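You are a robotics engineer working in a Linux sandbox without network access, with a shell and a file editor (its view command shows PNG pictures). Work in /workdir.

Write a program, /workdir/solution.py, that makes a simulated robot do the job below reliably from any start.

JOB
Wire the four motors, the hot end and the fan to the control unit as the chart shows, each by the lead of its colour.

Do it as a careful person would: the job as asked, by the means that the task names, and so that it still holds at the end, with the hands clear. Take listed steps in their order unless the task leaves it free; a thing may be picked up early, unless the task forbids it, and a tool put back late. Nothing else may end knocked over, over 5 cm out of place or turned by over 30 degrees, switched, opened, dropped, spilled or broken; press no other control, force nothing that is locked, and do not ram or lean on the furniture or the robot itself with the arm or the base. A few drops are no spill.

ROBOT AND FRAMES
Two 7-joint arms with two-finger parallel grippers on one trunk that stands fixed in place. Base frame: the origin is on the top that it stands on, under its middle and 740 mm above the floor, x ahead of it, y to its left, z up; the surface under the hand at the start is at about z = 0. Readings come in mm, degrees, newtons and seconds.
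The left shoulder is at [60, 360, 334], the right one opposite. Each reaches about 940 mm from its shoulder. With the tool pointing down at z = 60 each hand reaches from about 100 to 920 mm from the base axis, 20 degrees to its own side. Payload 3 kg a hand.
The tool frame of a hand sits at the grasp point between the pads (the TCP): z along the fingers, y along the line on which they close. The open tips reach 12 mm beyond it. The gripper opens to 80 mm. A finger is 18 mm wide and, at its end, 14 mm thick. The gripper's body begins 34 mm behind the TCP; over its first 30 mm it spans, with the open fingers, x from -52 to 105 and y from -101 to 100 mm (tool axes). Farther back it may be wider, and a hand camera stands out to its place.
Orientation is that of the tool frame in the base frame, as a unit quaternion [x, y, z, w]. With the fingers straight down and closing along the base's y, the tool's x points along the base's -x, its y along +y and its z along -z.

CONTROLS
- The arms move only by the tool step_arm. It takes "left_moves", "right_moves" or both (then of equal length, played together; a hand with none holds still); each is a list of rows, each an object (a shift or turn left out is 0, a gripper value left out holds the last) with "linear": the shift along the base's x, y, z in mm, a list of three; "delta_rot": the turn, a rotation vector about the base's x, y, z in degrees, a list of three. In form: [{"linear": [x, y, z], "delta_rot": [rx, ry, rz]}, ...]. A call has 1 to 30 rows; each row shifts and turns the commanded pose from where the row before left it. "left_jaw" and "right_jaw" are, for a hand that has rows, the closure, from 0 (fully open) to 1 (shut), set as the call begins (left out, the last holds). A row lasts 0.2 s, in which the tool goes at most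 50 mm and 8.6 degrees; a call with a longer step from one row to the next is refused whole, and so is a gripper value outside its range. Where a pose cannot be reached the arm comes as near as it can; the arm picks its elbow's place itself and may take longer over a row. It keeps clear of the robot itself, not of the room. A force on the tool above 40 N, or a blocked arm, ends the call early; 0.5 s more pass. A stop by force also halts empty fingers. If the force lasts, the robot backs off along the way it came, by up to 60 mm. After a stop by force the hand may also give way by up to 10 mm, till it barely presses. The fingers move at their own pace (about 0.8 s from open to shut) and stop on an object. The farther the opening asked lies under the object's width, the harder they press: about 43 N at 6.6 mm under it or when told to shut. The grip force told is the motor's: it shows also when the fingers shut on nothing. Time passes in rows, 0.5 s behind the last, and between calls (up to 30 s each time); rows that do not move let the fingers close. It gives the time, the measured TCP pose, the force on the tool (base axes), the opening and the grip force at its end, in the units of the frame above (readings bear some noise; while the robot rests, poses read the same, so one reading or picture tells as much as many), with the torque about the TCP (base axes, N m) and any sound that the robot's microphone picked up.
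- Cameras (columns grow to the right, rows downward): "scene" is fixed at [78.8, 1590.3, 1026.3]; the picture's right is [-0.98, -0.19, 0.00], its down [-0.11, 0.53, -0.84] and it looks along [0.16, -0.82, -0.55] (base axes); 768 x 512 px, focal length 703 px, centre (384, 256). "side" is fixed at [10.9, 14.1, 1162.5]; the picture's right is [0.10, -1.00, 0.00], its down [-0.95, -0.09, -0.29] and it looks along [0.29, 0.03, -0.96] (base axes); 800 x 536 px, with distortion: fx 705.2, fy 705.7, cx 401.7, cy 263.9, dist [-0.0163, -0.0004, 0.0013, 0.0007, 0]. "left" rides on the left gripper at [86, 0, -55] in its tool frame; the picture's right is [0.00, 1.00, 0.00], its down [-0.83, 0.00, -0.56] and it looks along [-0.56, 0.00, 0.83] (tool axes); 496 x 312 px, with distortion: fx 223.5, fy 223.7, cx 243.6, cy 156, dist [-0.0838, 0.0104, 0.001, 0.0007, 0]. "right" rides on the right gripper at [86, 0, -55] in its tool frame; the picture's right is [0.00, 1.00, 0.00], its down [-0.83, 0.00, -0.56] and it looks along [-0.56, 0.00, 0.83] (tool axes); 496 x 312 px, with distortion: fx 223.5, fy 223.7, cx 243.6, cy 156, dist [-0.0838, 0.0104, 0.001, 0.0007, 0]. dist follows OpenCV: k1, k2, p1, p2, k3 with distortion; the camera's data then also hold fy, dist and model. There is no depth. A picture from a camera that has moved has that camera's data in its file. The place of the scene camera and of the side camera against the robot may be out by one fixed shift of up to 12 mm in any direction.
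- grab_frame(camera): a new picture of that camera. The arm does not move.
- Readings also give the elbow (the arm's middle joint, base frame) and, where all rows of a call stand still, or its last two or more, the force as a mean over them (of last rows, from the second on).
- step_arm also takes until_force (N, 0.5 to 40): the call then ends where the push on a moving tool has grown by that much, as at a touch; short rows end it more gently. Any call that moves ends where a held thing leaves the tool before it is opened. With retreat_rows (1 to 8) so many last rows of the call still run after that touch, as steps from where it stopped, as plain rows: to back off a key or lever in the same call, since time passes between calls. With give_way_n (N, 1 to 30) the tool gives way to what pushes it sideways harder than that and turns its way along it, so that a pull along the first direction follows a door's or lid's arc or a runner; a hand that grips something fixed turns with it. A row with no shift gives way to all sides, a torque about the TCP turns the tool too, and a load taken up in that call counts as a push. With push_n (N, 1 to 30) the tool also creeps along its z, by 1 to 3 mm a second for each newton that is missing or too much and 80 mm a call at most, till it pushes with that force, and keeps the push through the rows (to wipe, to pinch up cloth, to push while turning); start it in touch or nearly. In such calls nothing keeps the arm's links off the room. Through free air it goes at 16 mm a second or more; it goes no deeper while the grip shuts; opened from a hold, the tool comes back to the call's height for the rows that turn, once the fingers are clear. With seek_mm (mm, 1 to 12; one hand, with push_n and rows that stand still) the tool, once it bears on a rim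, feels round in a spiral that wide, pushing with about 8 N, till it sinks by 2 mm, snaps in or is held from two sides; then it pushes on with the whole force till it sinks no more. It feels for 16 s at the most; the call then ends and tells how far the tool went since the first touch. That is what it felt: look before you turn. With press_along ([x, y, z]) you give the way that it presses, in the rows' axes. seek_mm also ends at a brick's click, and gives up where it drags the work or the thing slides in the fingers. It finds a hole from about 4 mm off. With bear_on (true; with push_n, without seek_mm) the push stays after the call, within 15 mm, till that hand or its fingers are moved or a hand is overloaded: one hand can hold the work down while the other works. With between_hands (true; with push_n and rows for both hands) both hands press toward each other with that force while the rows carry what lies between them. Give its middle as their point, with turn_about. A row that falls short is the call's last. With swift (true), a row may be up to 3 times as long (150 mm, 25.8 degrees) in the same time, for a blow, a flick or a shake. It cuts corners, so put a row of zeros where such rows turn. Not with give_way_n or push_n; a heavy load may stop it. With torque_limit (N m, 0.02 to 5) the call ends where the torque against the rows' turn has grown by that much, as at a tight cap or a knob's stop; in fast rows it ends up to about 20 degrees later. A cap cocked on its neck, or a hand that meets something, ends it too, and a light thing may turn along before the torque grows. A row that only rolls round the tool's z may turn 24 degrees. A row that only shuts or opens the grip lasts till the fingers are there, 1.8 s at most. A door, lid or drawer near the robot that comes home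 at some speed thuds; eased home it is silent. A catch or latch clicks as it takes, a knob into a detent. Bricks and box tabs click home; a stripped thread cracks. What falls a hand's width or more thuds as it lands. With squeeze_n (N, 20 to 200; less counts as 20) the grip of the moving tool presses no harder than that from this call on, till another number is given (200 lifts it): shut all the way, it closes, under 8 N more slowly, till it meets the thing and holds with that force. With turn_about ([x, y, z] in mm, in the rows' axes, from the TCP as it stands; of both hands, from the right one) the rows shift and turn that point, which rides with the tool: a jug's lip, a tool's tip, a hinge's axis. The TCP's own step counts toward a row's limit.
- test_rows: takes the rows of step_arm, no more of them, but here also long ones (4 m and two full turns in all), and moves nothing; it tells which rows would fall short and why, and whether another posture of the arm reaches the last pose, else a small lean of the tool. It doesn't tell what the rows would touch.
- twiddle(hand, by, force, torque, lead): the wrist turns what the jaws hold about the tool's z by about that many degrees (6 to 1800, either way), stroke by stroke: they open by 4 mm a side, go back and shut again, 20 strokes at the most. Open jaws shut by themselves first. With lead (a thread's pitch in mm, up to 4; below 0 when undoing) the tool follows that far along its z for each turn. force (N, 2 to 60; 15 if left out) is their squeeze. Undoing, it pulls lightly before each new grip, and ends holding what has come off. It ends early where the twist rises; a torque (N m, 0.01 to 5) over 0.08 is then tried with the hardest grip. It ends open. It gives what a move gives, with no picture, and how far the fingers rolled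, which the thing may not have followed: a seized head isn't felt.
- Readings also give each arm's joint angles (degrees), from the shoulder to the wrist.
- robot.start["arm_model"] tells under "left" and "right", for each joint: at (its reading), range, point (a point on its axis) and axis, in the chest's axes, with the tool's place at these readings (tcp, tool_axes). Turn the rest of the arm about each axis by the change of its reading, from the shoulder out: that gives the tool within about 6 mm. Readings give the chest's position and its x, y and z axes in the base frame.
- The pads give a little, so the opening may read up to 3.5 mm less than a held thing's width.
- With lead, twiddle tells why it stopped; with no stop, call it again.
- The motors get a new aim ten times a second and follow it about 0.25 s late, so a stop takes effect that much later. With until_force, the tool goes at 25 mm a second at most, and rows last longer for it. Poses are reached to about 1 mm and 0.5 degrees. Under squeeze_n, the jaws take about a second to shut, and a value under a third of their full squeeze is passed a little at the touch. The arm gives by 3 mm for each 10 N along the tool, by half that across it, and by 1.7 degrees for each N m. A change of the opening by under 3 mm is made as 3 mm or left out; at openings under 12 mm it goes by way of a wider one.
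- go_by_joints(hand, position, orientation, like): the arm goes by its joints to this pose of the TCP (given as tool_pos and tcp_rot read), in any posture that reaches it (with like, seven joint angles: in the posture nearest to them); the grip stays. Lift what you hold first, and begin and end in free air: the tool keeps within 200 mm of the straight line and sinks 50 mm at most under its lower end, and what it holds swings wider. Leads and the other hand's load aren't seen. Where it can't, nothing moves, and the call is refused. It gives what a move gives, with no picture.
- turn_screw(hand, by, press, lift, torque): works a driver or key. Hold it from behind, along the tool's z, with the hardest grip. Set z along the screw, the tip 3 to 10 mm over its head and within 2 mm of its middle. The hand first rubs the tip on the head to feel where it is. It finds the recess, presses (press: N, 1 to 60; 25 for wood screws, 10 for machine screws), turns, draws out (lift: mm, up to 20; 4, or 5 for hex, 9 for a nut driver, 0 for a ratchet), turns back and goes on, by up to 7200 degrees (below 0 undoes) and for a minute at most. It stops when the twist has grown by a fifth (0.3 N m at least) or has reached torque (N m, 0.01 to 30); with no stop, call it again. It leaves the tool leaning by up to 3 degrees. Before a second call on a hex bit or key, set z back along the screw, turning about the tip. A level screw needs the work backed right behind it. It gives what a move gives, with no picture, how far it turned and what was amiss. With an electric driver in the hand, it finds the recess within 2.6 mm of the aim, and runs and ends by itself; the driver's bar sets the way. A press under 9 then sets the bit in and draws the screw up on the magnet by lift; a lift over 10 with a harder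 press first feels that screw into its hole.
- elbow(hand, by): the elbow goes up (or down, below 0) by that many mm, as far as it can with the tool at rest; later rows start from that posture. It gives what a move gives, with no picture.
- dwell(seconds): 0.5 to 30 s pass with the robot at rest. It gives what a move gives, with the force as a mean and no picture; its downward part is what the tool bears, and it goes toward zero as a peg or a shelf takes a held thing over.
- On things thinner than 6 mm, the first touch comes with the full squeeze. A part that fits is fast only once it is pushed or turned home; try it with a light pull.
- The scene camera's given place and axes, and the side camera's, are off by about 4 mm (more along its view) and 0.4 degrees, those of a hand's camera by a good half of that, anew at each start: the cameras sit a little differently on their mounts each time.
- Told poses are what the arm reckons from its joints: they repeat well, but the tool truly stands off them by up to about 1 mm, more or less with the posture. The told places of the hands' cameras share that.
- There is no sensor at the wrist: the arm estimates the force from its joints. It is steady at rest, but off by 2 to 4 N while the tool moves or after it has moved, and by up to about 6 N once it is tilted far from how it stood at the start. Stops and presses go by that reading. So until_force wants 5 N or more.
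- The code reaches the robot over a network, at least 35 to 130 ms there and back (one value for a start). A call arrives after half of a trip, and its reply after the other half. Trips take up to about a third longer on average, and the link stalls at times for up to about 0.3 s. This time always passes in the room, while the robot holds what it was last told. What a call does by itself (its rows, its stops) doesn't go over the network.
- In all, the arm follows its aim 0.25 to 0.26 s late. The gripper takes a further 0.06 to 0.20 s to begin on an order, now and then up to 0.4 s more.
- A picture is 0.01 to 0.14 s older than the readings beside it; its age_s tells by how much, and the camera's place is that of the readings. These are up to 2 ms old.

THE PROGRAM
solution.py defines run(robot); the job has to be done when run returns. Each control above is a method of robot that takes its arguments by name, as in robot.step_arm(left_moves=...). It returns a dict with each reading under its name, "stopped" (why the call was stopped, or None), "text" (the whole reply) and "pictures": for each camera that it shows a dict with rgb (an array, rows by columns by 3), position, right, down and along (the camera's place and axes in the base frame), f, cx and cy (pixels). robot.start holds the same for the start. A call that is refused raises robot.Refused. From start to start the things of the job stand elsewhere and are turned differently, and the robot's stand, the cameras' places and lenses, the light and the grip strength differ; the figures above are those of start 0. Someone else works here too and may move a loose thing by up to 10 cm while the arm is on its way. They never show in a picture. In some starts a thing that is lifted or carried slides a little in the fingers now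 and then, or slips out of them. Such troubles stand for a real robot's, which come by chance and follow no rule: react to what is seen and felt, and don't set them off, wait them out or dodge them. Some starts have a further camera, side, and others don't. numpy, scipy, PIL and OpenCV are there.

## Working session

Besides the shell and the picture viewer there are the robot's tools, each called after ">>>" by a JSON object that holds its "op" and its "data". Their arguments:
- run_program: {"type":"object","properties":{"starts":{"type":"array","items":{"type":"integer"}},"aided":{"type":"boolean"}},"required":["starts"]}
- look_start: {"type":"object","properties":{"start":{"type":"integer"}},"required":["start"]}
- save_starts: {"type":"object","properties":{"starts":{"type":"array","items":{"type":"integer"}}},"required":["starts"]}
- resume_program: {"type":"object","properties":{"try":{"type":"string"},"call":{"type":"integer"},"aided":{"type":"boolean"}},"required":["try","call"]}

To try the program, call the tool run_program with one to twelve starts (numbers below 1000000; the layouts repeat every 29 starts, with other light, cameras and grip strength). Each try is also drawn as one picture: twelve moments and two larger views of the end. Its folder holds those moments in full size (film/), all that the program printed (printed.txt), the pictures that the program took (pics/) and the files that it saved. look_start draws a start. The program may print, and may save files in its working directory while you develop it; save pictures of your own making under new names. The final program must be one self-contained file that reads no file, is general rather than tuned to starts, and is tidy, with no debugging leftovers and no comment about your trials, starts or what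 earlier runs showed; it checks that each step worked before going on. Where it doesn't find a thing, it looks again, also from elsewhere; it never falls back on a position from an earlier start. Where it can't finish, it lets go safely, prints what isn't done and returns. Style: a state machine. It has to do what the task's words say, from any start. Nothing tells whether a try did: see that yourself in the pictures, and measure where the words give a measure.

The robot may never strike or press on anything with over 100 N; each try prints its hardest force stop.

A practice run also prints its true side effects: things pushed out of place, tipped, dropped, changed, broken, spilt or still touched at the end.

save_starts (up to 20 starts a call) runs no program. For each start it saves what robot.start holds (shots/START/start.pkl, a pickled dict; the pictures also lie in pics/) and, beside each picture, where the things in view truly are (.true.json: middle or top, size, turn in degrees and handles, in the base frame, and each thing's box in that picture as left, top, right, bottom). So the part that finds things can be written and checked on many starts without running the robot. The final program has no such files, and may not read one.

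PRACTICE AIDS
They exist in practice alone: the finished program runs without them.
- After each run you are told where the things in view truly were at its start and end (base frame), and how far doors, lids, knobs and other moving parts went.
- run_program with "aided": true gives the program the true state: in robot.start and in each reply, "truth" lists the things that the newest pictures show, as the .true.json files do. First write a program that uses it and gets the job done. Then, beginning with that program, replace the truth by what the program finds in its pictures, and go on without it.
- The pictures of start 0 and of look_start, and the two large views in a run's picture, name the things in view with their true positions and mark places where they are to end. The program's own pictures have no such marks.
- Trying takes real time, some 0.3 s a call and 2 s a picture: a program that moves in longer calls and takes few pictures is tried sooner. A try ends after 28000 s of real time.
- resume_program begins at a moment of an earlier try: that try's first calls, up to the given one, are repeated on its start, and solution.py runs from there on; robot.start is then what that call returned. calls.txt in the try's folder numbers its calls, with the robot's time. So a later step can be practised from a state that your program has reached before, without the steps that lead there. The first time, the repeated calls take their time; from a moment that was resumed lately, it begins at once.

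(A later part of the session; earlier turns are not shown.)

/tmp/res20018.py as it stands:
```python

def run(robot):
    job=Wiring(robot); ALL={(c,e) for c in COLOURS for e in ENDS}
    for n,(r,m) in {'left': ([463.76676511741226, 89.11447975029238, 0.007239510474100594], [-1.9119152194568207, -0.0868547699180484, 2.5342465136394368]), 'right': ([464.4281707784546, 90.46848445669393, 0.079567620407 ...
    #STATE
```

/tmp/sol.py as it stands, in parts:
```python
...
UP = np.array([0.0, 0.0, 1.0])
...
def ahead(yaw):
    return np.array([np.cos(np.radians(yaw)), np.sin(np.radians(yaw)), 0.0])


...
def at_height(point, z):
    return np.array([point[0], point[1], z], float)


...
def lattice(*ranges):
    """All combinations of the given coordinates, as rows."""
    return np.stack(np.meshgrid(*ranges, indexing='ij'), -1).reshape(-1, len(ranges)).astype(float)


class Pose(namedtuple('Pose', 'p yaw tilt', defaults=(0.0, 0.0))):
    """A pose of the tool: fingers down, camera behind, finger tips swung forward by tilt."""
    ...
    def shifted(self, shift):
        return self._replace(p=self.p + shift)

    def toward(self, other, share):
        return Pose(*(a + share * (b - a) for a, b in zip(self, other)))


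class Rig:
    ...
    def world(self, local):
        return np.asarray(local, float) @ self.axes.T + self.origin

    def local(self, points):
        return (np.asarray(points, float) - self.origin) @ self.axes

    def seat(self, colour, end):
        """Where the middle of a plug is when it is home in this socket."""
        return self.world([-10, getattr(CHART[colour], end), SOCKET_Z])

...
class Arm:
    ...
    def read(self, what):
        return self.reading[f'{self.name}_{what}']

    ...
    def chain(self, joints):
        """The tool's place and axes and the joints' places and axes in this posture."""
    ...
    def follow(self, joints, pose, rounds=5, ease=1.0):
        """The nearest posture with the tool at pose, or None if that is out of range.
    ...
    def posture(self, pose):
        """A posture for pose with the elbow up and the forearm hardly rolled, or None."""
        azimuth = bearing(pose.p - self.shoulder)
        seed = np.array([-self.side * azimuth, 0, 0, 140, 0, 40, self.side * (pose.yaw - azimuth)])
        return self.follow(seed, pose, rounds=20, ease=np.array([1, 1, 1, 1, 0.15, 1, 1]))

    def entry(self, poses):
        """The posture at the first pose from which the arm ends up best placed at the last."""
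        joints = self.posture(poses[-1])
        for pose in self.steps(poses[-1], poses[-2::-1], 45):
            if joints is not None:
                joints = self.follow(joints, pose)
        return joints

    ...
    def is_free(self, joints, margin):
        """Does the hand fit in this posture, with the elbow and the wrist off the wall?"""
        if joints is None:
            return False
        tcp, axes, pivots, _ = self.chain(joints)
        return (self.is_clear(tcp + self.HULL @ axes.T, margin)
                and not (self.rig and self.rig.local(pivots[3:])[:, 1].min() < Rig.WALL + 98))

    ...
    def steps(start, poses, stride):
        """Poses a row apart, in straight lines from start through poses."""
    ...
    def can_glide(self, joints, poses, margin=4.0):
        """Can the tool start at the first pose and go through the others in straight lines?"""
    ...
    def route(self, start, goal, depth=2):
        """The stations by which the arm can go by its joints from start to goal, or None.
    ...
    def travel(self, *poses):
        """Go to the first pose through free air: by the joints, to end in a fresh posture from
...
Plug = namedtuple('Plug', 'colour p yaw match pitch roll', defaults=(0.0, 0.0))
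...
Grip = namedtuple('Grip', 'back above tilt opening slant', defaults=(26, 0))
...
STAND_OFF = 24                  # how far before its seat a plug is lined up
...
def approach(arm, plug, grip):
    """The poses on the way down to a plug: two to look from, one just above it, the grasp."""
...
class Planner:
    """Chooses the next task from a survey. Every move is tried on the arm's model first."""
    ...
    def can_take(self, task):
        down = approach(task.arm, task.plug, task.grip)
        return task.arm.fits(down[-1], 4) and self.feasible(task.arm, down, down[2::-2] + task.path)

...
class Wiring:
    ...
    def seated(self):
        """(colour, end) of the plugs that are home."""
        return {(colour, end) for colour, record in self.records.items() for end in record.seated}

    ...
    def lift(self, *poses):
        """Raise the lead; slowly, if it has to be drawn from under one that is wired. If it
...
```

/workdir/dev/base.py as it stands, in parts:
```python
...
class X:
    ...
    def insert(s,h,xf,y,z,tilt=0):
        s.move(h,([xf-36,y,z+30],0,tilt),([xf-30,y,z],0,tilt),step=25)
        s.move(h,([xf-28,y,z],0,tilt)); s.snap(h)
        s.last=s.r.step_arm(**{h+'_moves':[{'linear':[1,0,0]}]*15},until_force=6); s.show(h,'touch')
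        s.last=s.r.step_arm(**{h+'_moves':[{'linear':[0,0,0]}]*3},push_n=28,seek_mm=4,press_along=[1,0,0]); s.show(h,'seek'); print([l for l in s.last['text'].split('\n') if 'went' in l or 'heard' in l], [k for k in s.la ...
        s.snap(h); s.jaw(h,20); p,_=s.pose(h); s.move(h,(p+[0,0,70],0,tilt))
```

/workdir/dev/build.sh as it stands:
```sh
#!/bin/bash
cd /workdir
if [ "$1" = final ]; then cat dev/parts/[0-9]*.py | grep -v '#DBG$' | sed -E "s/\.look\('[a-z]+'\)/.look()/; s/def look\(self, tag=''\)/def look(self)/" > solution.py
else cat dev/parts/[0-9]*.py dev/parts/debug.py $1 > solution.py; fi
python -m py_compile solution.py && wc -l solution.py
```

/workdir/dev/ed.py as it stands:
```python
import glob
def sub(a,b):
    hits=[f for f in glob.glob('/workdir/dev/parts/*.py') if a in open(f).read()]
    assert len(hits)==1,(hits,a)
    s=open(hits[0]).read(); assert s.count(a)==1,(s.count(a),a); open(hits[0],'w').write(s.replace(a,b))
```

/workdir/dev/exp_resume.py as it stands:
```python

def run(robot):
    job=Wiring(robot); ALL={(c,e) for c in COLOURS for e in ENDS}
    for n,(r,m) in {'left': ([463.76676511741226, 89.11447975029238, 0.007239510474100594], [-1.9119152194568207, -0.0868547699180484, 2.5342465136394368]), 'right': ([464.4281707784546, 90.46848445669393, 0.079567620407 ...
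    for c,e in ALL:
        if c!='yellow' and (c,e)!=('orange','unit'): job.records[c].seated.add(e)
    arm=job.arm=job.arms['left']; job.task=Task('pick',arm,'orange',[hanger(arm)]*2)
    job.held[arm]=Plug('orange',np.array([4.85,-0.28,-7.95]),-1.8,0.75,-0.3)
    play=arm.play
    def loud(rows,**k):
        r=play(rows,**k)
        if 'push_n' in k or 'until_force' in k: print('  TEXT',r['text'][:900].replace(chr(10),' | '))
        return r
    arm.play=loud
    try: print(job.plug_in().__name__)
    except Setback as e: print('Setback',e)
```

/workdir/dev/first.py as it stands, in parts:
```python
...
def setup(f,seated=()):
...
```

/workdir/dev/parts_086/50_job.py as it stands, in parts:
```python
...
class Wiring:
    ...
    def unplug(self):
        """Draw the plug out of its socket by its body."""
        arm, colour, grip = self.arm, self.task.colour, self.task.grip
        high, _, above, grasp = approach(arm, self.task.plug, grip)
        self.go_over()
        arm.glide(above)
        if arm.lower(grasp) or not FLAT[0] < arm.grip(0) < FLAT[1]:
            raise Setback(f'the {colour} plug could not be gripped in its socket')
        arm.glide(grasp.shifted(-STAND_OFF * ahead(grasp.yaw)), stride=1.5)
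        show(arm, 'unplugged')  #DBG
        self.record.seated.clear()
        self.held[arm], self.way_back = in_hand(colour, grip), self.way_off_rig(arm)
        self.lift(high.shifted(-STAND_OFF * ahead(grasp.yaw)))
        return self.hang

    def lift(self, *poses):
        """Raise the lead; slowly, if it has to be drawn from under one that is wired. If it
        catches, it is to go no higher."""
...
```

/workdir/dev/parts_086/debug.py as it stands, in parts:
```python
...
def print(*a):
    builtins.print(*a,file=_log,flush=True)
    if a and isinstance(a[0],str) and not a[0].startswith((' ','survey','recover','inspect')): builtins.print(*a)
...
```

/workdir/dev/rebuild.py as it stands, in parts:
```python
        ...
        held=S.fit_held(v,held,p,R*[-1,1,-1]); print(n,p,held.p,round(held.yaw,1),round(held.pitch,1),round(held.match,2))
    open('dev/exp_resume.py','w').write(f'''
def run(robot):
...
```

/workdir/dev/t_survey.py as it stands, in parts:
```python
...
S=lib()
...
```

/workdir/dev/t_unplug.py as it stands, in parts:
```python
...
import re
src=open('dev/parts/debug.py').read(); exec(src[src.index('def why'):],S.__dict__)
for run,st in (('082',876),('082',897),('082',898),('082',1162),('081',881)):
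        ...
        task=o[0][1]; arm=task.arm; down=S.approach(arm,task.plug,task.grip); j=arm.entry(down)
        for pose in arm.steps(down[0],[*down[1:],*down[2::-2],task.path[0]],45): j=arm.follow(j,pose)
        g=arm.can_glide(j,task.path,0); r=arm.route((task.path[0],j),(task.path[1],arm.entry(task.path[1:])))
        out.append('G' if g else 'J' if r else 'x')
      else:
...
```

>>> {"op": "resume_program", "data": {"try": "086_start20018", "call": 268, "aided": true}}

```text
start 20018: the program ran to its end; ended at 460 s after 5 calls; force stops 0; side effects: rig orange lead a is still touched; picture: runs/087_start20018/film.png
truly, at the start (base frame, mm): red lead middle [274.0, 400.0, 3.0]; red plug middle [227.0, 223.0, 6.0], turned 165.0 degrees; red plug middle [321.0, 577.0, 6.0], turned -15.0 degrees; green lead middle [223.0, 296.0, 6.0]; green plug middle [247.0, 115.0, 6.0], turned -173.0 degrees; green plug middle [203.0, 478.0, 6.0], turned 7.0 degrees; blue lead middle [339.0, 333.0, 3.0]; blue plug middle [344.0, 150.0, 6.0], turned -179.0 degrees; blue plug middle [335.0, 516.0, 6.0], turned 1.0 degrees; yellow lead middle [145.0, -44.0, 3.0]; yellow plug middle [193.0, -221.0, 6.0], turned -165.0 degrees; yellow plug middle [97.0, 132.0, 6.0], turned 15.0 degrees; orange lead middle [256.0, -107.0, 3.0]; orange plug middle [316.0, -280.0, 6.0], turned -161.0 degrees; orange plug middle [196.0, 66.0, 6.0], turned 19.0 degrees; purple lead middle [404.0, -110.0, 3.0]
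truly, at the end (base frame, mm): red lead middle [358.0, 200.0, 18.0]; red plug middle [454.0, 171.0, 36.0], turned -91.0 degrees; red plug middle [454.0, 240.0, 36.0], turned -91.0 degrees; green lead middle [385.0, 271.0, 28.0]; green plug middle [454.0, 400.0, 37.0], turned -89.0 degrees; green plug middle [454.0, 138.0, 37.0], turned -90.0 degrees; blue lead middle [374.0, 212.0, 18.0]; blue plug middle [454.0, 320.0, 36.0], turned -89.0 degrees; blue plug middle [454.0, 105.0, 36.0], turned -88.0 degrees; yellow lead middle [145.0, -44.0, 3.0]; yellow plug middle [193.0, -221.0, 6.0], turned -165.0 degrees; yellow plug middle [97.0, 132.0, 6.0], turned 15.0 degrees; orange lead middle [386.0, -88.0, 24.0]; orange plug middle [454.0, 42.0, 37.0], turned -90.0 degrees; orange plug middle [454.0, -220.0, 36.0], turned -91.0 degrees; purple lead middle [360.0, -36.0, 16.0]
let_go
```

```bash
cd /workdir; cat runs/087_start20018/log.txt | cut -c1-1000; grep -h -B1 "    seek" runs/08[12]_start*/log.txt | grep -v "^--" | awk '/push/{p=$0} /seek/{print substr(p,5,75) " || " substr($0,5,48) " ... " substr($0,length($0)-26)}' | grep -v "snap *$" | cut -c1-200 | head -40
```

```text
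  held left [ 4.6 -1.  -7.9] [-0.3 -0.7  0.1] [-1.4 -0.3] 0.7 15.2
  TEXT time_s: 454.0 | left_tool_pos: [447.8, 41.9, 42.3] | left_tcp_rot: [0.002, 1.0, 0.0, -0.002] | left_ft_force: [-19.3, 0.7, 3.6] | left_wrist_torque: [-0.06, -0.44, -0.03] | left_width: 15.2 | left_gripper_force: 28.2 | left_joint angles: [31.7, 25.5, 6.5, 135.4, -7.9, 19.6, 44.8] | left_elbow: [234.0, 242.2, 583.9] | right_tool_pos: [464.5, -389.7, 379.9] | right_tcp_rot: [0.001, 1.0, -0.001, -0.001] | right_ft_force: [-1.9, -1.1, 0.1] | right_wrist_torque: [0.26, -0.15, 0.02] | right_width: 20.0 | right_gripper_force: 0.1 | right_joint angles: [-4.0, -26.9, -0.1, 138.7, -0.2, 68.2, -4.0] | right_elbow: [-9.0, -355.1, 652.9] | left joints allow a turn about the tool's z of: [290.0, -120.0] | chest position: [-0.2, 0.1, 334.0] | chest axes: [[1.0, 0.0, 0.0], [0.0, 1.0, 0.0], [0.0, 0.0, 1.0]]
    push [-1.4 -0.2 -2.6] [447.8  41.9  42.3] -0.2 -0.2 F [-19.3, 0.7, 3.6] w 15.2  
  TEXT time_s: 460.1 | left_tool_pos: [452.0, 42.0, 42.0] | left_tcp_rot: [-0.003, 1.0, -0.002, -0.001] | left_ft_force: [0.0, -1.5, 2.1] | left_mean force: [-13.76, 0.55, 2.09] | left_wrist_torque: [0.09, -0.06, -0.3] | left_width: 15.2 | left_gripper_force: 27.7 | left_joint angles: [31.4, 25.7, 6.5, 134.9, -7.5, 19.6, 44.6] | left_elbow: [234.9, 241.9, 583.0] | right_tool_pos: [464.5, -389.6, 379.9] | right_tcp_rot: [0.001, 1.0, -0.001, -0.001] | right_ft_force: [-1.8, -1.0, 0.0] | right_mean force: [-1.86, -1.06, 0.06] | right_wrist_torque: [0.25, -0.14, 0.02] | right_width: 20.0 | right_gripper_force: 0.1 | right_joint angles: [-4.0, -26.9, -0.1, 138.7, -0.2, 68.2, -4.0] | right_elbow: [-9.0, -355.1, 652.9] | left joints allow a turn about the tool's z of: [290.0, -120.0] | the left tool went since the first touch: [4.0, 0.0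, -0.1] | chest position: [-0.2, 0.1, 334.0] | chest axes: [[1.0, 0.0, 0.0], [0.0, 1.0, 0.0], [0.0, 0.0, 1.0]]
    seek [ 2.8 -0.1 -2.9] [4.0, 0.0, -0.1] [452.  42.  42.] 0.3 -0.1 F [0.0, -1.5, 2.1] w 15.2 stopped in row 3 (left hand): it sank and bears ag snap
let_go
push [-5.6  0.  -0.1] [443.8 -76.6  45.6] -0.1 0.5 F [-1.1, 2.5, 0.3] w 15. || seek [ 0.   0.6 -0.3] [5.3, 0.7, 0.1] [449.4 -76 ... and): it sank and bears ag 
push [-2.1 -0.2 -1. ] [448.1 249.9  44.9] 0.1 0.1 F [-23.6, -1.8, 2.8] w 14 || seek [-1.8 -0.4 -1.5] [0.3, -0.3, -0.5] [448.4 2 ... and): it sank and bears ag 
push [-4.1 -0.1  0.1] [445.7 189.5  46.7] -0.2 -0.8 F [-22.6, -1.2, 4.8] w  || seek [-2.8 -0.5 -0.2] [1.1, -0.5, -0.3] [447.  1 ... and): it sank and bears ag 
push [-7.9 -0.4  0.1] [443.3  54.8  46.8] 0.1 -0.5 F [-2.9, -1.2, -1.7] w 1 || seek [-0.8  0.5 -0.6] [7.2, 0.6, -0.5] [450.4  5 ... hand): it sank and bears a 
push [-5.3  0.  -0.8] [ 440.9 -220.2   43. ] 0.1 11.3 F [-27.2, -0.3, 3.7]  || seek [-5.1 -0.1 -1.2] [0.1, -0.1, -0.4] [ 441.1  ... hand): it sank and bears a 
push [-5.8 -0.2 -0.1] [ 440.8 -220.    42.5] 0.2 11.6 F [-0.1, -1.5, -0.4]  || seek [-5.1 -0.6  1.2] [0.5, -0.5, 1.2] [ 441.5 - ... hand): it sank and bears a 
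push [-4.1 -0.3 -2.6] [ 442.5 -220.2   44.1] 0.1 11.1 F [-22.1, 0.3, -2.1]  || seek [-4.   0.  -2.4] [0.1, 0.3, 0.1] [ 442.6 -2 ...  [-7.2, 2.9, -0.8] w 14.8  
push [-3.7  0.  -0.9] [ 443.4 -219.8   45.1] 0.1 11.5 F [-22.7, -2.8, 3.1]  || seek [-3.7 -0.2 -1.4] [0.0, -0.2, -0.5] [ 443.4  ... hand): it sank and bears a 
push [-4.7  0.1 -0.5] [446.5 106.2  45.3] -0.2 -0.2 F [10.8, 0.8, -4.2] w 1 || seek [-2.  -0.2  1.1] [2.0, -0.5, 1.8] [449.2 10 ... hand): it sank and bears a 
push [-6.6 -0.1 -0.3] [447.1 240.1  45.5] -0.2 -0.5 F [-2.1, -1.4, -0.4] w  || seek [-6.  -0.5  0. ] [0.7, -0.2, 0.3] [447.7 23 ... and): it sank and bears ag 
push [-7.  -0.2  0.5] [446.6 240.3  44. ] -0.3 -0.0 F [-1.4, -1.5, -0.1] w  || seek [-6.6  0.1  1.1] [0.3, 0.3, 0.6] [447.  240 ... and): it sank and bears ag 
push [-5.1 -0.1 -2.3] [448.6 240.3  45.5] -0.3 -0.3 F [0.0, -1.8, -4.5] w 1 || seek [-4.8 -0.5 -2.1] [0.2, -0.3, 0.3] [448.9 23 ... and): it sank and bears ag 
push [-2.9 -0.1 -1.5] [ 443.7 -469.6   45.7] -0.3 11.4 F [-21.5, 0.6, 2.4]  || seek [-0.5 -0.5 -2.1] [2.2, -0.5, -0.7] [ 446.1  ... hand): it sank and bears a 
push [-7.6 -0.2  0.8] [ 442.4 -208.    48.2] -0.2 2.1 F [-1.0, 0.1, 1.6] w  || seek [-4.8 -0.9  2.3] [2.6, -0.8, 1.5] [ 445.2 - ... and): it sank and bears ag 
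push [-8.1 -0.1 -0.2] [442.  120.3  46.8] 0.2 -0.6 F [-0.8, -0.7, -0.5] w 1 || seek [-2.8 -0.2  0.3] [5.2, -0.2, 0.3] [447.3 12 ... hand): it sank and bears a 
push [-8.1  0.4 -0.2] [441.7 120.3  47.1] 0.2 1.3 F [-0.1, 0.2, 0.2] w 15.1 || seek [-2.4  0.2  0. ] [5.5, -0.2, 0.2] [447.4 12 ... hand): it sank and bears a 
push [-8.9  0.5 -0.1] [440.8 120.5  47.7] 0.2 3.8 F [0.0, -0.1, 0.2] w 15.1 || seek [-1.1  0.4 -0.9] [8.1, -0.4, -0.6] [448.6 1 ... hand): it sank and bears a 
push [-2.7  0.  -1.3] [448.8 189.8  45.8] -0.3 0.2 F [-19.6, -0.4, 4.2] w 1 || seek [-2.3 -0.2 -1.6] [0.4, -0.2, -0.3] [449.2 1 ... and): it sank and bears ag 
push [-7.5  0.1  0.2] [ 443.9 -108.1   48.2] -0.2 -0.2 F [-1.9, -1.2, 1.2]  || seek [-4.7  0.   1.6] [2.8, 0.2, 1.5] [ 446.7 -1 ... and): it sank and bears ag 
```

```bash
cd /workdir; cat > /tmp/e.py <<'E'
import sys; sys.path.insert(0,'/workdir/dev')
from ed import sub
sub("""        for rise in (-2, 2, -1, 0):
""","""        for rise in (-2, 2, -1, 1, 0):
""")
sub("""            offset = offset + miss - (miss @ way) * way if miss @ way > -4 else rise * UP
""","""            felt = offset + miss - (miss @ way) * way
            offset = felt if miss @ way > -4 and np.linalg.norm(felt) < 3.5 else rise * UP
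""")
sub("""        Another attempt begins where the hole was felt, or else a little lower or higher.\"\"\"""",
"""        Another attempt begins where the hole was felt, if that is close to where it was seen,
        or else a little lower or higher.\"\"\"""")
sub("""        top, last = task.path
        for top in [top.toward(last, share) for share in (0, 0.2, 0.4, 0.6)]:
            if self.can_take(task._replace(path=[top])):
""","""        usual, last = task.path
        others = [Pose(self.rig.world([x, y + self.rig.local(plug.p)[1], 450]), plug.yaw)
                  for x, y in lattice([-70, 0, 50], [0, -120, 120])]
        for top in [usual, *others]:
            if self.can_take(task._replace(path=[top])):
""")
E
python /tmp/e.py; sed -i "s/out.append('G' if g else 'J' if r else 'x')/out.append(('G' if g else 'J' if r else 'x')+('' if abs(task.path[0].yaw-arm.rig.yaw)>1e-6 else str((arm.rig.local(task.path[0].p)-[0,getattr(S.CHART[colour],end),0])[:2].round())))/" dev/t_unplug.py; python dev/t_unplug.py
```

```text
876 [465.  39.   0.] ['G', 'J', 'G', 'J', 'G', 'J', 'G', 'G', 'J', 'G', 'J', 'G']
    orange device right Pose(p=array([398.56, -78.59, 450.  ]), yaw=np.float64(-27.0245973928686), tilt=0.0) True ('hit', array([ -30., -275.,  230.]), -7, 9, array([-375., -539.,  647.]), array([ 69., -23., -46., 154., -35.,  40.,  58.])) True
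897 [465.  90.   0.] ['G', 'J', 'G', 'G[-70.  -0.]', 'G', 'J', 'G', 'G', '-', 'G', 'J', 'G']
898 [ 463. -160.    0.] ['G', 'G', 'G', 'G', 'G', 'G', 'G', 'G[-70.   0.]', 'G', 'J[-70.   0.]', 'G', 'J[-70.   0.]']
1162 [465. -60.   0.] ['G', 'G', 'G', 'G', 'G', 'G', 'G', 'J', 'G', 'J', 'J', 'J']
881 [464. -10.   0.] ['G', 'G', 'G', 'J', 'G', 'G', 'G', 'G', 'G', 'J', 'J', 'J']
```

```bash
cd /workdir; python - <<'E'
import sys; sys.path.insert(0,'dev')
from first import *
src=open('dev/parts/debug.py').read(); exec(src[src.index('def why'):],S.__dict__)
f=sorted(glob.glob(f'runs/082_start897/d*_survey.pkl'))[-2]
job,sv=setup(f,S.COLOURS); P=S.Planner(sv,job.arms,job.records)
arm=job.arms['right']; plug=S.Plug('orange',arm.rig.seat('orange','device'),arm.rig.yaw,1)
down=S.approach(arm,plug,S.Grip(8,10.3,12,21)); j=arm.entry(down)
print(arm.limits)
for pose in [down[0]]+arm.steps(down[0],[*down[1:],*down[2::-2],S.Pose(job.rig.world([0,-310,450]),0)],45):
    j=arm.follow(j,pose)
    if j is None: print('none',pose); break
    print(pose.p.round(),round(pose.tilt),j.round(),job.rig.local(arm.chain(j)[2][3]).round(),arm.is_free(j,4), arm.posture(pose).round())
E
grep -h "carried" runs/082_start897/log.txt runs/082_start1169/log.txt
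```

```text
[[-164.  -99. -164.    6. -164.  -33. -209.]
 [ 164.   99.  164.  174.  164.  179.  119.]]
[ 447. -220.  157.] 12 [ 53.  -7. -37. 160. -29.  16.  43.] [-349. -460.  656.] True [ -0.  -7.  20. 161.  -8.  14.  28.]
[ 447. -220.  121.] 12 [ 55.   2. -38. 160. -21.   7.  38.] [-321. -418.  648.] True [ -1.   1.  17. 160. -27.   8.  42.]
[ 447. -220.   85.] 12 [ 48.  10. -26. 160.  -5.  -0.  27.] [-291. -380.  632.] True [ 42.  10. -24. 160. -16.  -0.  35.]
[ 447. -220.   69.] 12 [ 43.  14. -21. 159.  -3.  -3.  25.] [-275. -371.  623.] True [ 40.  14. -21. 159. -15.  -3.  35.]
[ 447. -220.   47.] 12 [ 38.  18. -16. 158.  -2.  -7.  25.] [-253. -360.  609.] True [ 38.  18. -18. 158. -12.  -7.  33.]
[ 447. -220.   69.] 12 [ 43.  14. -21. 159.  -1.  -3.  25.] [-275. -370.  623.] True [ 40.  14. -21. 159. -15.  -3.  35.]
[ 447. -220.  113.] 12 [ 60.   4. -41. 161. -14.   5.  33.] [-316. -405.  645.] True [ 35.   3. -18. 160. -23.   6.  39.]
[ 447. -220.  157.] 12 [ 70.  -9. -55. 159. -37.  18.  48.] [-343. -478.  654.] True [ -0.  -7.  20. 161.  -8.  14.  28.]
[ 449. -220.  199.] 10 [ 68. -20. -53. 157. -38.  31.  48.] [-365. -529.  649.] False [ 15. -13.   5. 159.  -6.  25.  25.]
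[ 452. -220.  241.] 9 [ 68. -27. -50. 154. -36.  42.  47.] [-382. -562.  640.] False [ 19. -18.   2. 156.  -4.  35.  24.]
[ 454. -220.  283.] 7 [ 68. -31. -47. 149. -33.  51.  45.] [-393. -581.  633.] False [ 20. -22.   0. 151.  -3.  44.  23.]
[ 457. -220.  325.] 5 [ 68. -34. -45. 144. -30.  60.  43.] [-398. -591.  628.] False [ 21. -24.  -0. 146.  -2.  53.  21.]
[ 460. -220.  366.] 3 [ 69. -35. -43. 139. -27.  68.  42.] [-399. -595.  627.] False [ 20. -25.  -0. 140.  -1.  62.  20.]
[ 462. -220.  408.] 2 [ 70. -35. -42. 132. -24.  75.  40.] [-397. -592.  628.] False [ 19. -25.  -0. 133.  -1.  70.  20.]
[ 465. -220.  450.] 0 [ 71. -34. -41. 125. -22.  82.  39.] [-393. -585.  631.] False [ 19. -24.   0. 126.   0.  78.  19.]
  carried [ 32.  13.   7. 143.  -4.  24.  42.] [ 33.   3.  -9. 159.   1.  18.  24.]
  carried [ 16.   3.   6. 158.  -1.  19.  22.] [ 31.  13.  10. 143.  -6.  24.  46.]
  carried [ 32.   7.  -1. 152.   1.  21.  31.] [ 28.   7.   5. 152.  -2.  21.  35.]
  carried [  7.   0.  -1. 162.   1.  17.   5.] [ 38.  22.  10. 128.  -8.  31.  55.]
  carried [ -6.   1.  -0. 162.  -1.  18.  -6.] [ 41.  30.  14. 114. -11.  37.  62.]
  carried [ 17.   2.   1. 158.   0.  19.  18.] [ 33.  15.  10. 139.  -6.  26.  47.]
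  carried [ 18.   3.   3. 158.  -1.  18.  22.] [ 34.  13.   7. 143.  -4.  24.  45.]
  carried [ 32.  13.   7. 143.  -4.  25.  42.] [ 56.   3. -31. 159.   3.  19.  22.]
  carried [ 28.   8.   3. 151.  -1.  21.  32.] [ 63.   9. -28. 151.  11.  22.  26.]
  carried [  6.   0.   0. 162.  -1.  18.   7.] [ 39.  22.  10. 128.  -7.  30.  54.]
  carried [ -4.   1.  -2. 162.  -1.  18.  -5.] [ 41.  31.  13. 113. -11.  37.  61.]
  carried [ 19.   2.  -1. 159.   0.  19.  18.] [ 32.  15.  10. 139.  -6.  26.  47.]
```

```bash
cd /workdir; cat > /tmp/e.py <<'E'
import sys; sys.path.insert(0,'/workdir/dev')
from ed import sub
sub("""        usual, last = task.path
        others = [Pose(self.rig.world([x, y + self.rig.local(plug.p)[1], 450]), plug.yaw)
                  for x, y in lattice([-70, 0, 50], [0, -120, 120])]
        for top in [usual, *others]:
            if self.can_take(task._replace(path=[top])):
""","""        high, (usual, last) = approach(arm, plug, task.grip)[0], task.path
        for top in (usual, Pose(at_height(plug.p - 60 * ahead(plug.yaw), 450), plug.yaw)):
            if self.can_take(task._replace(path=[])) and arm.can_glide(arm.entry([high, top]), [high, top]):
""")
sub("""        self.lift(high.shifted(-STAND_OFF * ahead(grasp.yaw)))
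""","""        self.lift(high.shifted(-STAND_OFF * ahead(grasp.yaw)))
        if not arm.can_glide(arm.joints, [arm.pose, self.task.path[0]]):
            print('  fresh posture', arm.joints)  #DBG
            arm.travel(arm.pose, self.task.path[0])
""")
sub("""        \"\"\"Draw the plug out of its socket by its body.\"\"\"""",
"""        \"\"\"Draw the plug out of its socket by its body, and take a posture from which to lift it.\"\"\"""")
E
python /tmp/e.py; python - <<'E'
s=open('/workdir/dev/t_unplug.py').read()
s=s.replace("        for pose in arm.steps(down[0],[*down[1:],*down[2::-2],task.path[0]],45): j=arm.follow(j,pose)\n",
"""        for pose in arm.steps(down[0],[*down[1:],*down[2::-2]],45): j=arm.follow(j,pose)
        if not arm.can_glide(j,[down[0],task.path[0]]):
            k=arm.entry([down[0],task.path[0]]); print('   fresh',colour,end,j.round(),k.round(),bool(arm.route((down[0],j),(down[0],k))),np.abs([arm.chain(q)[0]-down[0].p for q in np.linspace(j,k,9)]).max(0)); j=k
        for pose in arm.steps(down[0],[task.path[0]],45): j=arm.follow(j,pose)
""")
open('/workdir/dev/t_unplug.py','w').write(s)
E
python dev/t_unplug.py; grep -n "" runs/086_start20018/calls.txt | sed -n '340,352p' | tr '\n' ';'
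```

```text
876 [465.  39.   0.] ['G', 'J', 'G', 'J', 'G', 'J', 'G', 'G', 'J', 'G', 'J', 'G']
   fresh orange device [ 70.  -9. -55. 159. -37.  18.  48.] [ 31.  -6. -14. 161. -20.  15.  37.] True [1.83 0.63 4.69]
897 [465.  90.   0.] ['G', 'J', 'G', 'G[-70.  -0.]', 'G', 'J', 'G', 'G', 'G', 'G', 'J', 'G']
898 [ 463. -160.    0.] ['G', 'G', 'G', 'G', 'G', 'G', 'G', 'G[-70.   0.]', 'G', 'J[-70.   0.]', 'G', 'J[-70.   0.]']
1162 [465. -60.   0.] ['G', 'G', 'G', 'G', 'G', 'G', 'G', 'J', 'G', 'J', 'J', 'J']
881 [464. -10.   0.] ['G', 'G', 'G', 'J', 'G', 'G', 'G', 'G', 'G', 'J', 'J', 'J']
340:340 620.1 s step_arm;341:341 624.4 s step_arm;342:342 625.8 s step_arm;343:343 627.2 s step_arm;344:344 629.8 s go_by_joints;345:345 632.3 s go_by_joints;346:346 632.4 s grab_frame;347:347 632.6 s grab_frame;348:348 636.1 s go_by_joints;349:349 637.7 s go_by_joints;350:350 637.9 s grab_frame;351:351 638.1 s grab_frame;352:352 641.7 s go_by_joints;
```

```bash
cd /workdir; python - <<'E'
s=open('/tmp/res20018.py').read()
s=s.replace("    #STATE\n","""    for c,e in ALL:
        if (c!='yellow' or robot.start['time_s']>600) and (c,e)!=('orange','unit'): job.records[c].seated.add(e)
    job.find_rig=job.survey; job.run()
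""")
open('dev/exp_resume.py','w').write(s)
E
dev/build.sh dev/exp_resume.py
```

```text
1847 solution.py
```

>>> {"op": "resume_program", "data": {"try": "086_start20018", "call": 296, "aided": true}}

```text
start 20018: the program ran to its end; ended at 795 s after 142 calls; force stops 0; side effects: none; picture: runs/088_start20018/film.png
truly, at the start (base frame, mm): red lead middle [274.0, 400.0, 3.0]; red plug middle [227.0, 223.0, 6.0], turned 165.0 degrees; red plug middle [321.0, 577.0, 6.0], turned -15.0 degrees; green lead middle [223.0, 296.0, 6.0]; green plug middle [247.0, 115.0, 6.0], turned -173.0 degrees; green plug middle [203.0, 478.0, 6.0], turned 7.0 degrees; blue lead middle [339.0, 333.0, 3.0]; blue plug middle [344.0, 150.0, 6.0], turned -179.0 degrees; blue plug middle [335.0, 516.0, 6.0], turned 1.0 degrees; yellow lead middle [145.0, -44.0, 3.0]; yellow plug middle [193.0, -221.0, 6.0], turned -165.0 degrees; yellow plug middle [97.0, 132.0, 6.0], turned 15.0 degrees; orange lead middle [256.0, -107.0, 3.0]; orange plug middle [316.0, -280.0, 6.0], turned -161.0 degrees; orange plug middle [196.0, 66.0, 6.0], turned 19.0 degrees; purple lead middle [404.0, -110.0, 3.0]
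truly, at the end (base frame, mm): red lead middle [358.0, 200.0, 18.0]; red plug middle [454.0, 171.0, 36.0], turned -91.0 degrees; red plug middle [454.0, 240.0, 36.0], turned -91.0 degrees; green lead middle [385.0, 271.0, 28.0]; green plug middle [454.0, 400.0, 37.0], turned -89.0 degrees; green plug middle [454.0, 138.0, 37.0], turned -90.0 degrees; blue lead middle [373.0, 215.0, 18.0]; blue plug middle [454.0, 320.0, 36.0], turned -89.0 degrees; blue plug middle [454.0, 107.0, 36.0], turned -92.0 degrees; yellow lead middle [373.0, -36.0, 22.0]; yellow plug middle [454.0, 74.0, 37.0], turned -90.0 degrees; yellow plug middle [453.0, -140.0, 37.0], turned -91.0 degrees; orange lead middle [387.0, -88.0, 23.0]; orange plug middle [454.0, 42.0, 37.0], turned -89.0 degrees; orange plug middle [454.0, -220.0, 36.0], turned -91.0 degrees; purple lead middle [360.0, -36.0, 14.0]
finish t 790.8 real 598 d 34 seated 12
All six leads are wired.
```

>>> {"op": "resume_program", "data": {"try": "086_start20018", "call": 343, "aided": true}}

```text
start 20018: the program ran to its end; ended at 765 s after 75 calls; force stops 0; side effects: none; picture: runs/089_start20018/film.png
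truly, at the start (base frame, mm): red lead middle [274.0, 400.0, 3.0]; red plug middle [227.0, 223.0, 6.0], turned 165.0 degrees; red plug middle [321.0, 577.0, 6.0], turned -15.0 degrees; green lead middle [223.0, 296.0, 6.0]; green plug middle [247.0, 115.0, 6.0], turned -173.0 degrees; green plug middle [203.0, 478.0, 6.0], turned 7.0 degrees; blue lead middle [339.0, 333.0, 3.0]; blue plug middle [344.0, 150.0, 6.0], turned -179.0 degrees; blue plug middle [335.0, 516.0, 6.0], turned 1.0 degrees; yellow lead middle [145.0, -44.0, 3.0]; yellow plug middle [193.0, -221.0, 6.0], turned -165.0 degrees; yellow plug middle [97.0, 132.0, 6.0], turned 15.0 degrees; orange lead middle [256.0, -107.0, 3.0]; orange plug middle [316.0, -280.0, 6.0], turned -161.0 degrees; orange plug middle [196.0, 66.0, 6.0], turned 19.0 degrees; purple lead middle [404.0, -110.0, 3.0]
truly, at the end (base frame, mm): red lead middle [358.0, 200.0, 18.0]; red plug middle [454.0, 171.0, 36.0], turned -91.0 degrees; red plug middle [454.0, 240.0, 36.0], turned -91.0 degrees; green lead middle [385.0, 271.0, 28.0]; green plug middle [454.0, 400.0, 37.0], turned -89.0 degrees; green plug middle [454.0, 138.0, 37.0], turned -90.0 degrees; blue lead middle [373.0, 215.0, 18.0]; blue plug middle [454.0, 320.0, 36.0], turned -89.0 degrees; blue plug middle [454.0, 107.0, 36.0], turned -92.0 degrees; yellow lead middle [373.0, -33.0, 20.0]; yellow plug middle [454.0, 74.0, 37.0], turned -90.0 degrees; yellow plug middle [454.0, -140.0, 37.0], turned -91.0 degrees; orange lead middle [386.0, -88.0, 28.0]; orange plug middle [454.0, 42.0, 37.0], turned -90.0 degrees; orange plug middle [454.0, -220.0, 36.0], turned -91.0 degrees; purple lead middle [360.0, -37.0, 14.0]
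finish t 760.5 real 337 d 18 seated 12
All six leads are wired.
```

```bash
cd /workdir; dev/build.sh final; awk 'length>120{print NR": "$0}' solution.py; grep -c "DBG\|pickle" solution.py; cp solution.py dev/final_090.py; cp -r dev/parts dev/parts_090; diff dev/final_086.py solution.py
```

```text
1776 solution.py
0
1129,1131c1129,1131
<         top, last = task.path
<         for top in [top.toward(last, share) for share in (0, 0.2, 0.4, 0.6)]:
<             if self.can_take(task._replace(path=[top])):
---
>         high, (usual, last) = approach(arm, plug, task.grip)[0], task.path
>         for top in (usual, Pose(at_height(plug.p - 60 * ahead(plug.yaw), 450), plug.yaw)):
>             if self.can_take(task._replace(path=[])) and arm.can_glide(arm.entry([high, top]), [high, top]):
1479c1479
<         """Draw the plug out of its socket by its body."""
---
>         """Draw the plug out of its socket by its body, and take a posture from which to lift it."""
1489a1490,1491
>         if not arm.can_glide(arm.joints, [arm.pose, self.task.path[0]]):
>             arm.travel(arm.pose, self.task.path[0])
1644c1646,1647
<         Another attempt begins where the hole was felt, or else a little lower or higher."""
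---
>         Another attempt begins where the hole was felt, if that is close to where it was seen,
>         or else a little lower or higher."""
1650c1653
<         for rise in (-2, 2, -1, 0):
---
>         for rise in (-2, 2, -1, 1, 0):
1663c1666,1667
<             offset = offset + miss - (miss @ way) * way if miss @ way > -4 else rise * UP
---
>             felt = offset + miss - (miss @ way) * way
>             offset = felt if miss @ way > -4 and np.linalg.norm(felt) < 3.5 else rise * UP
```

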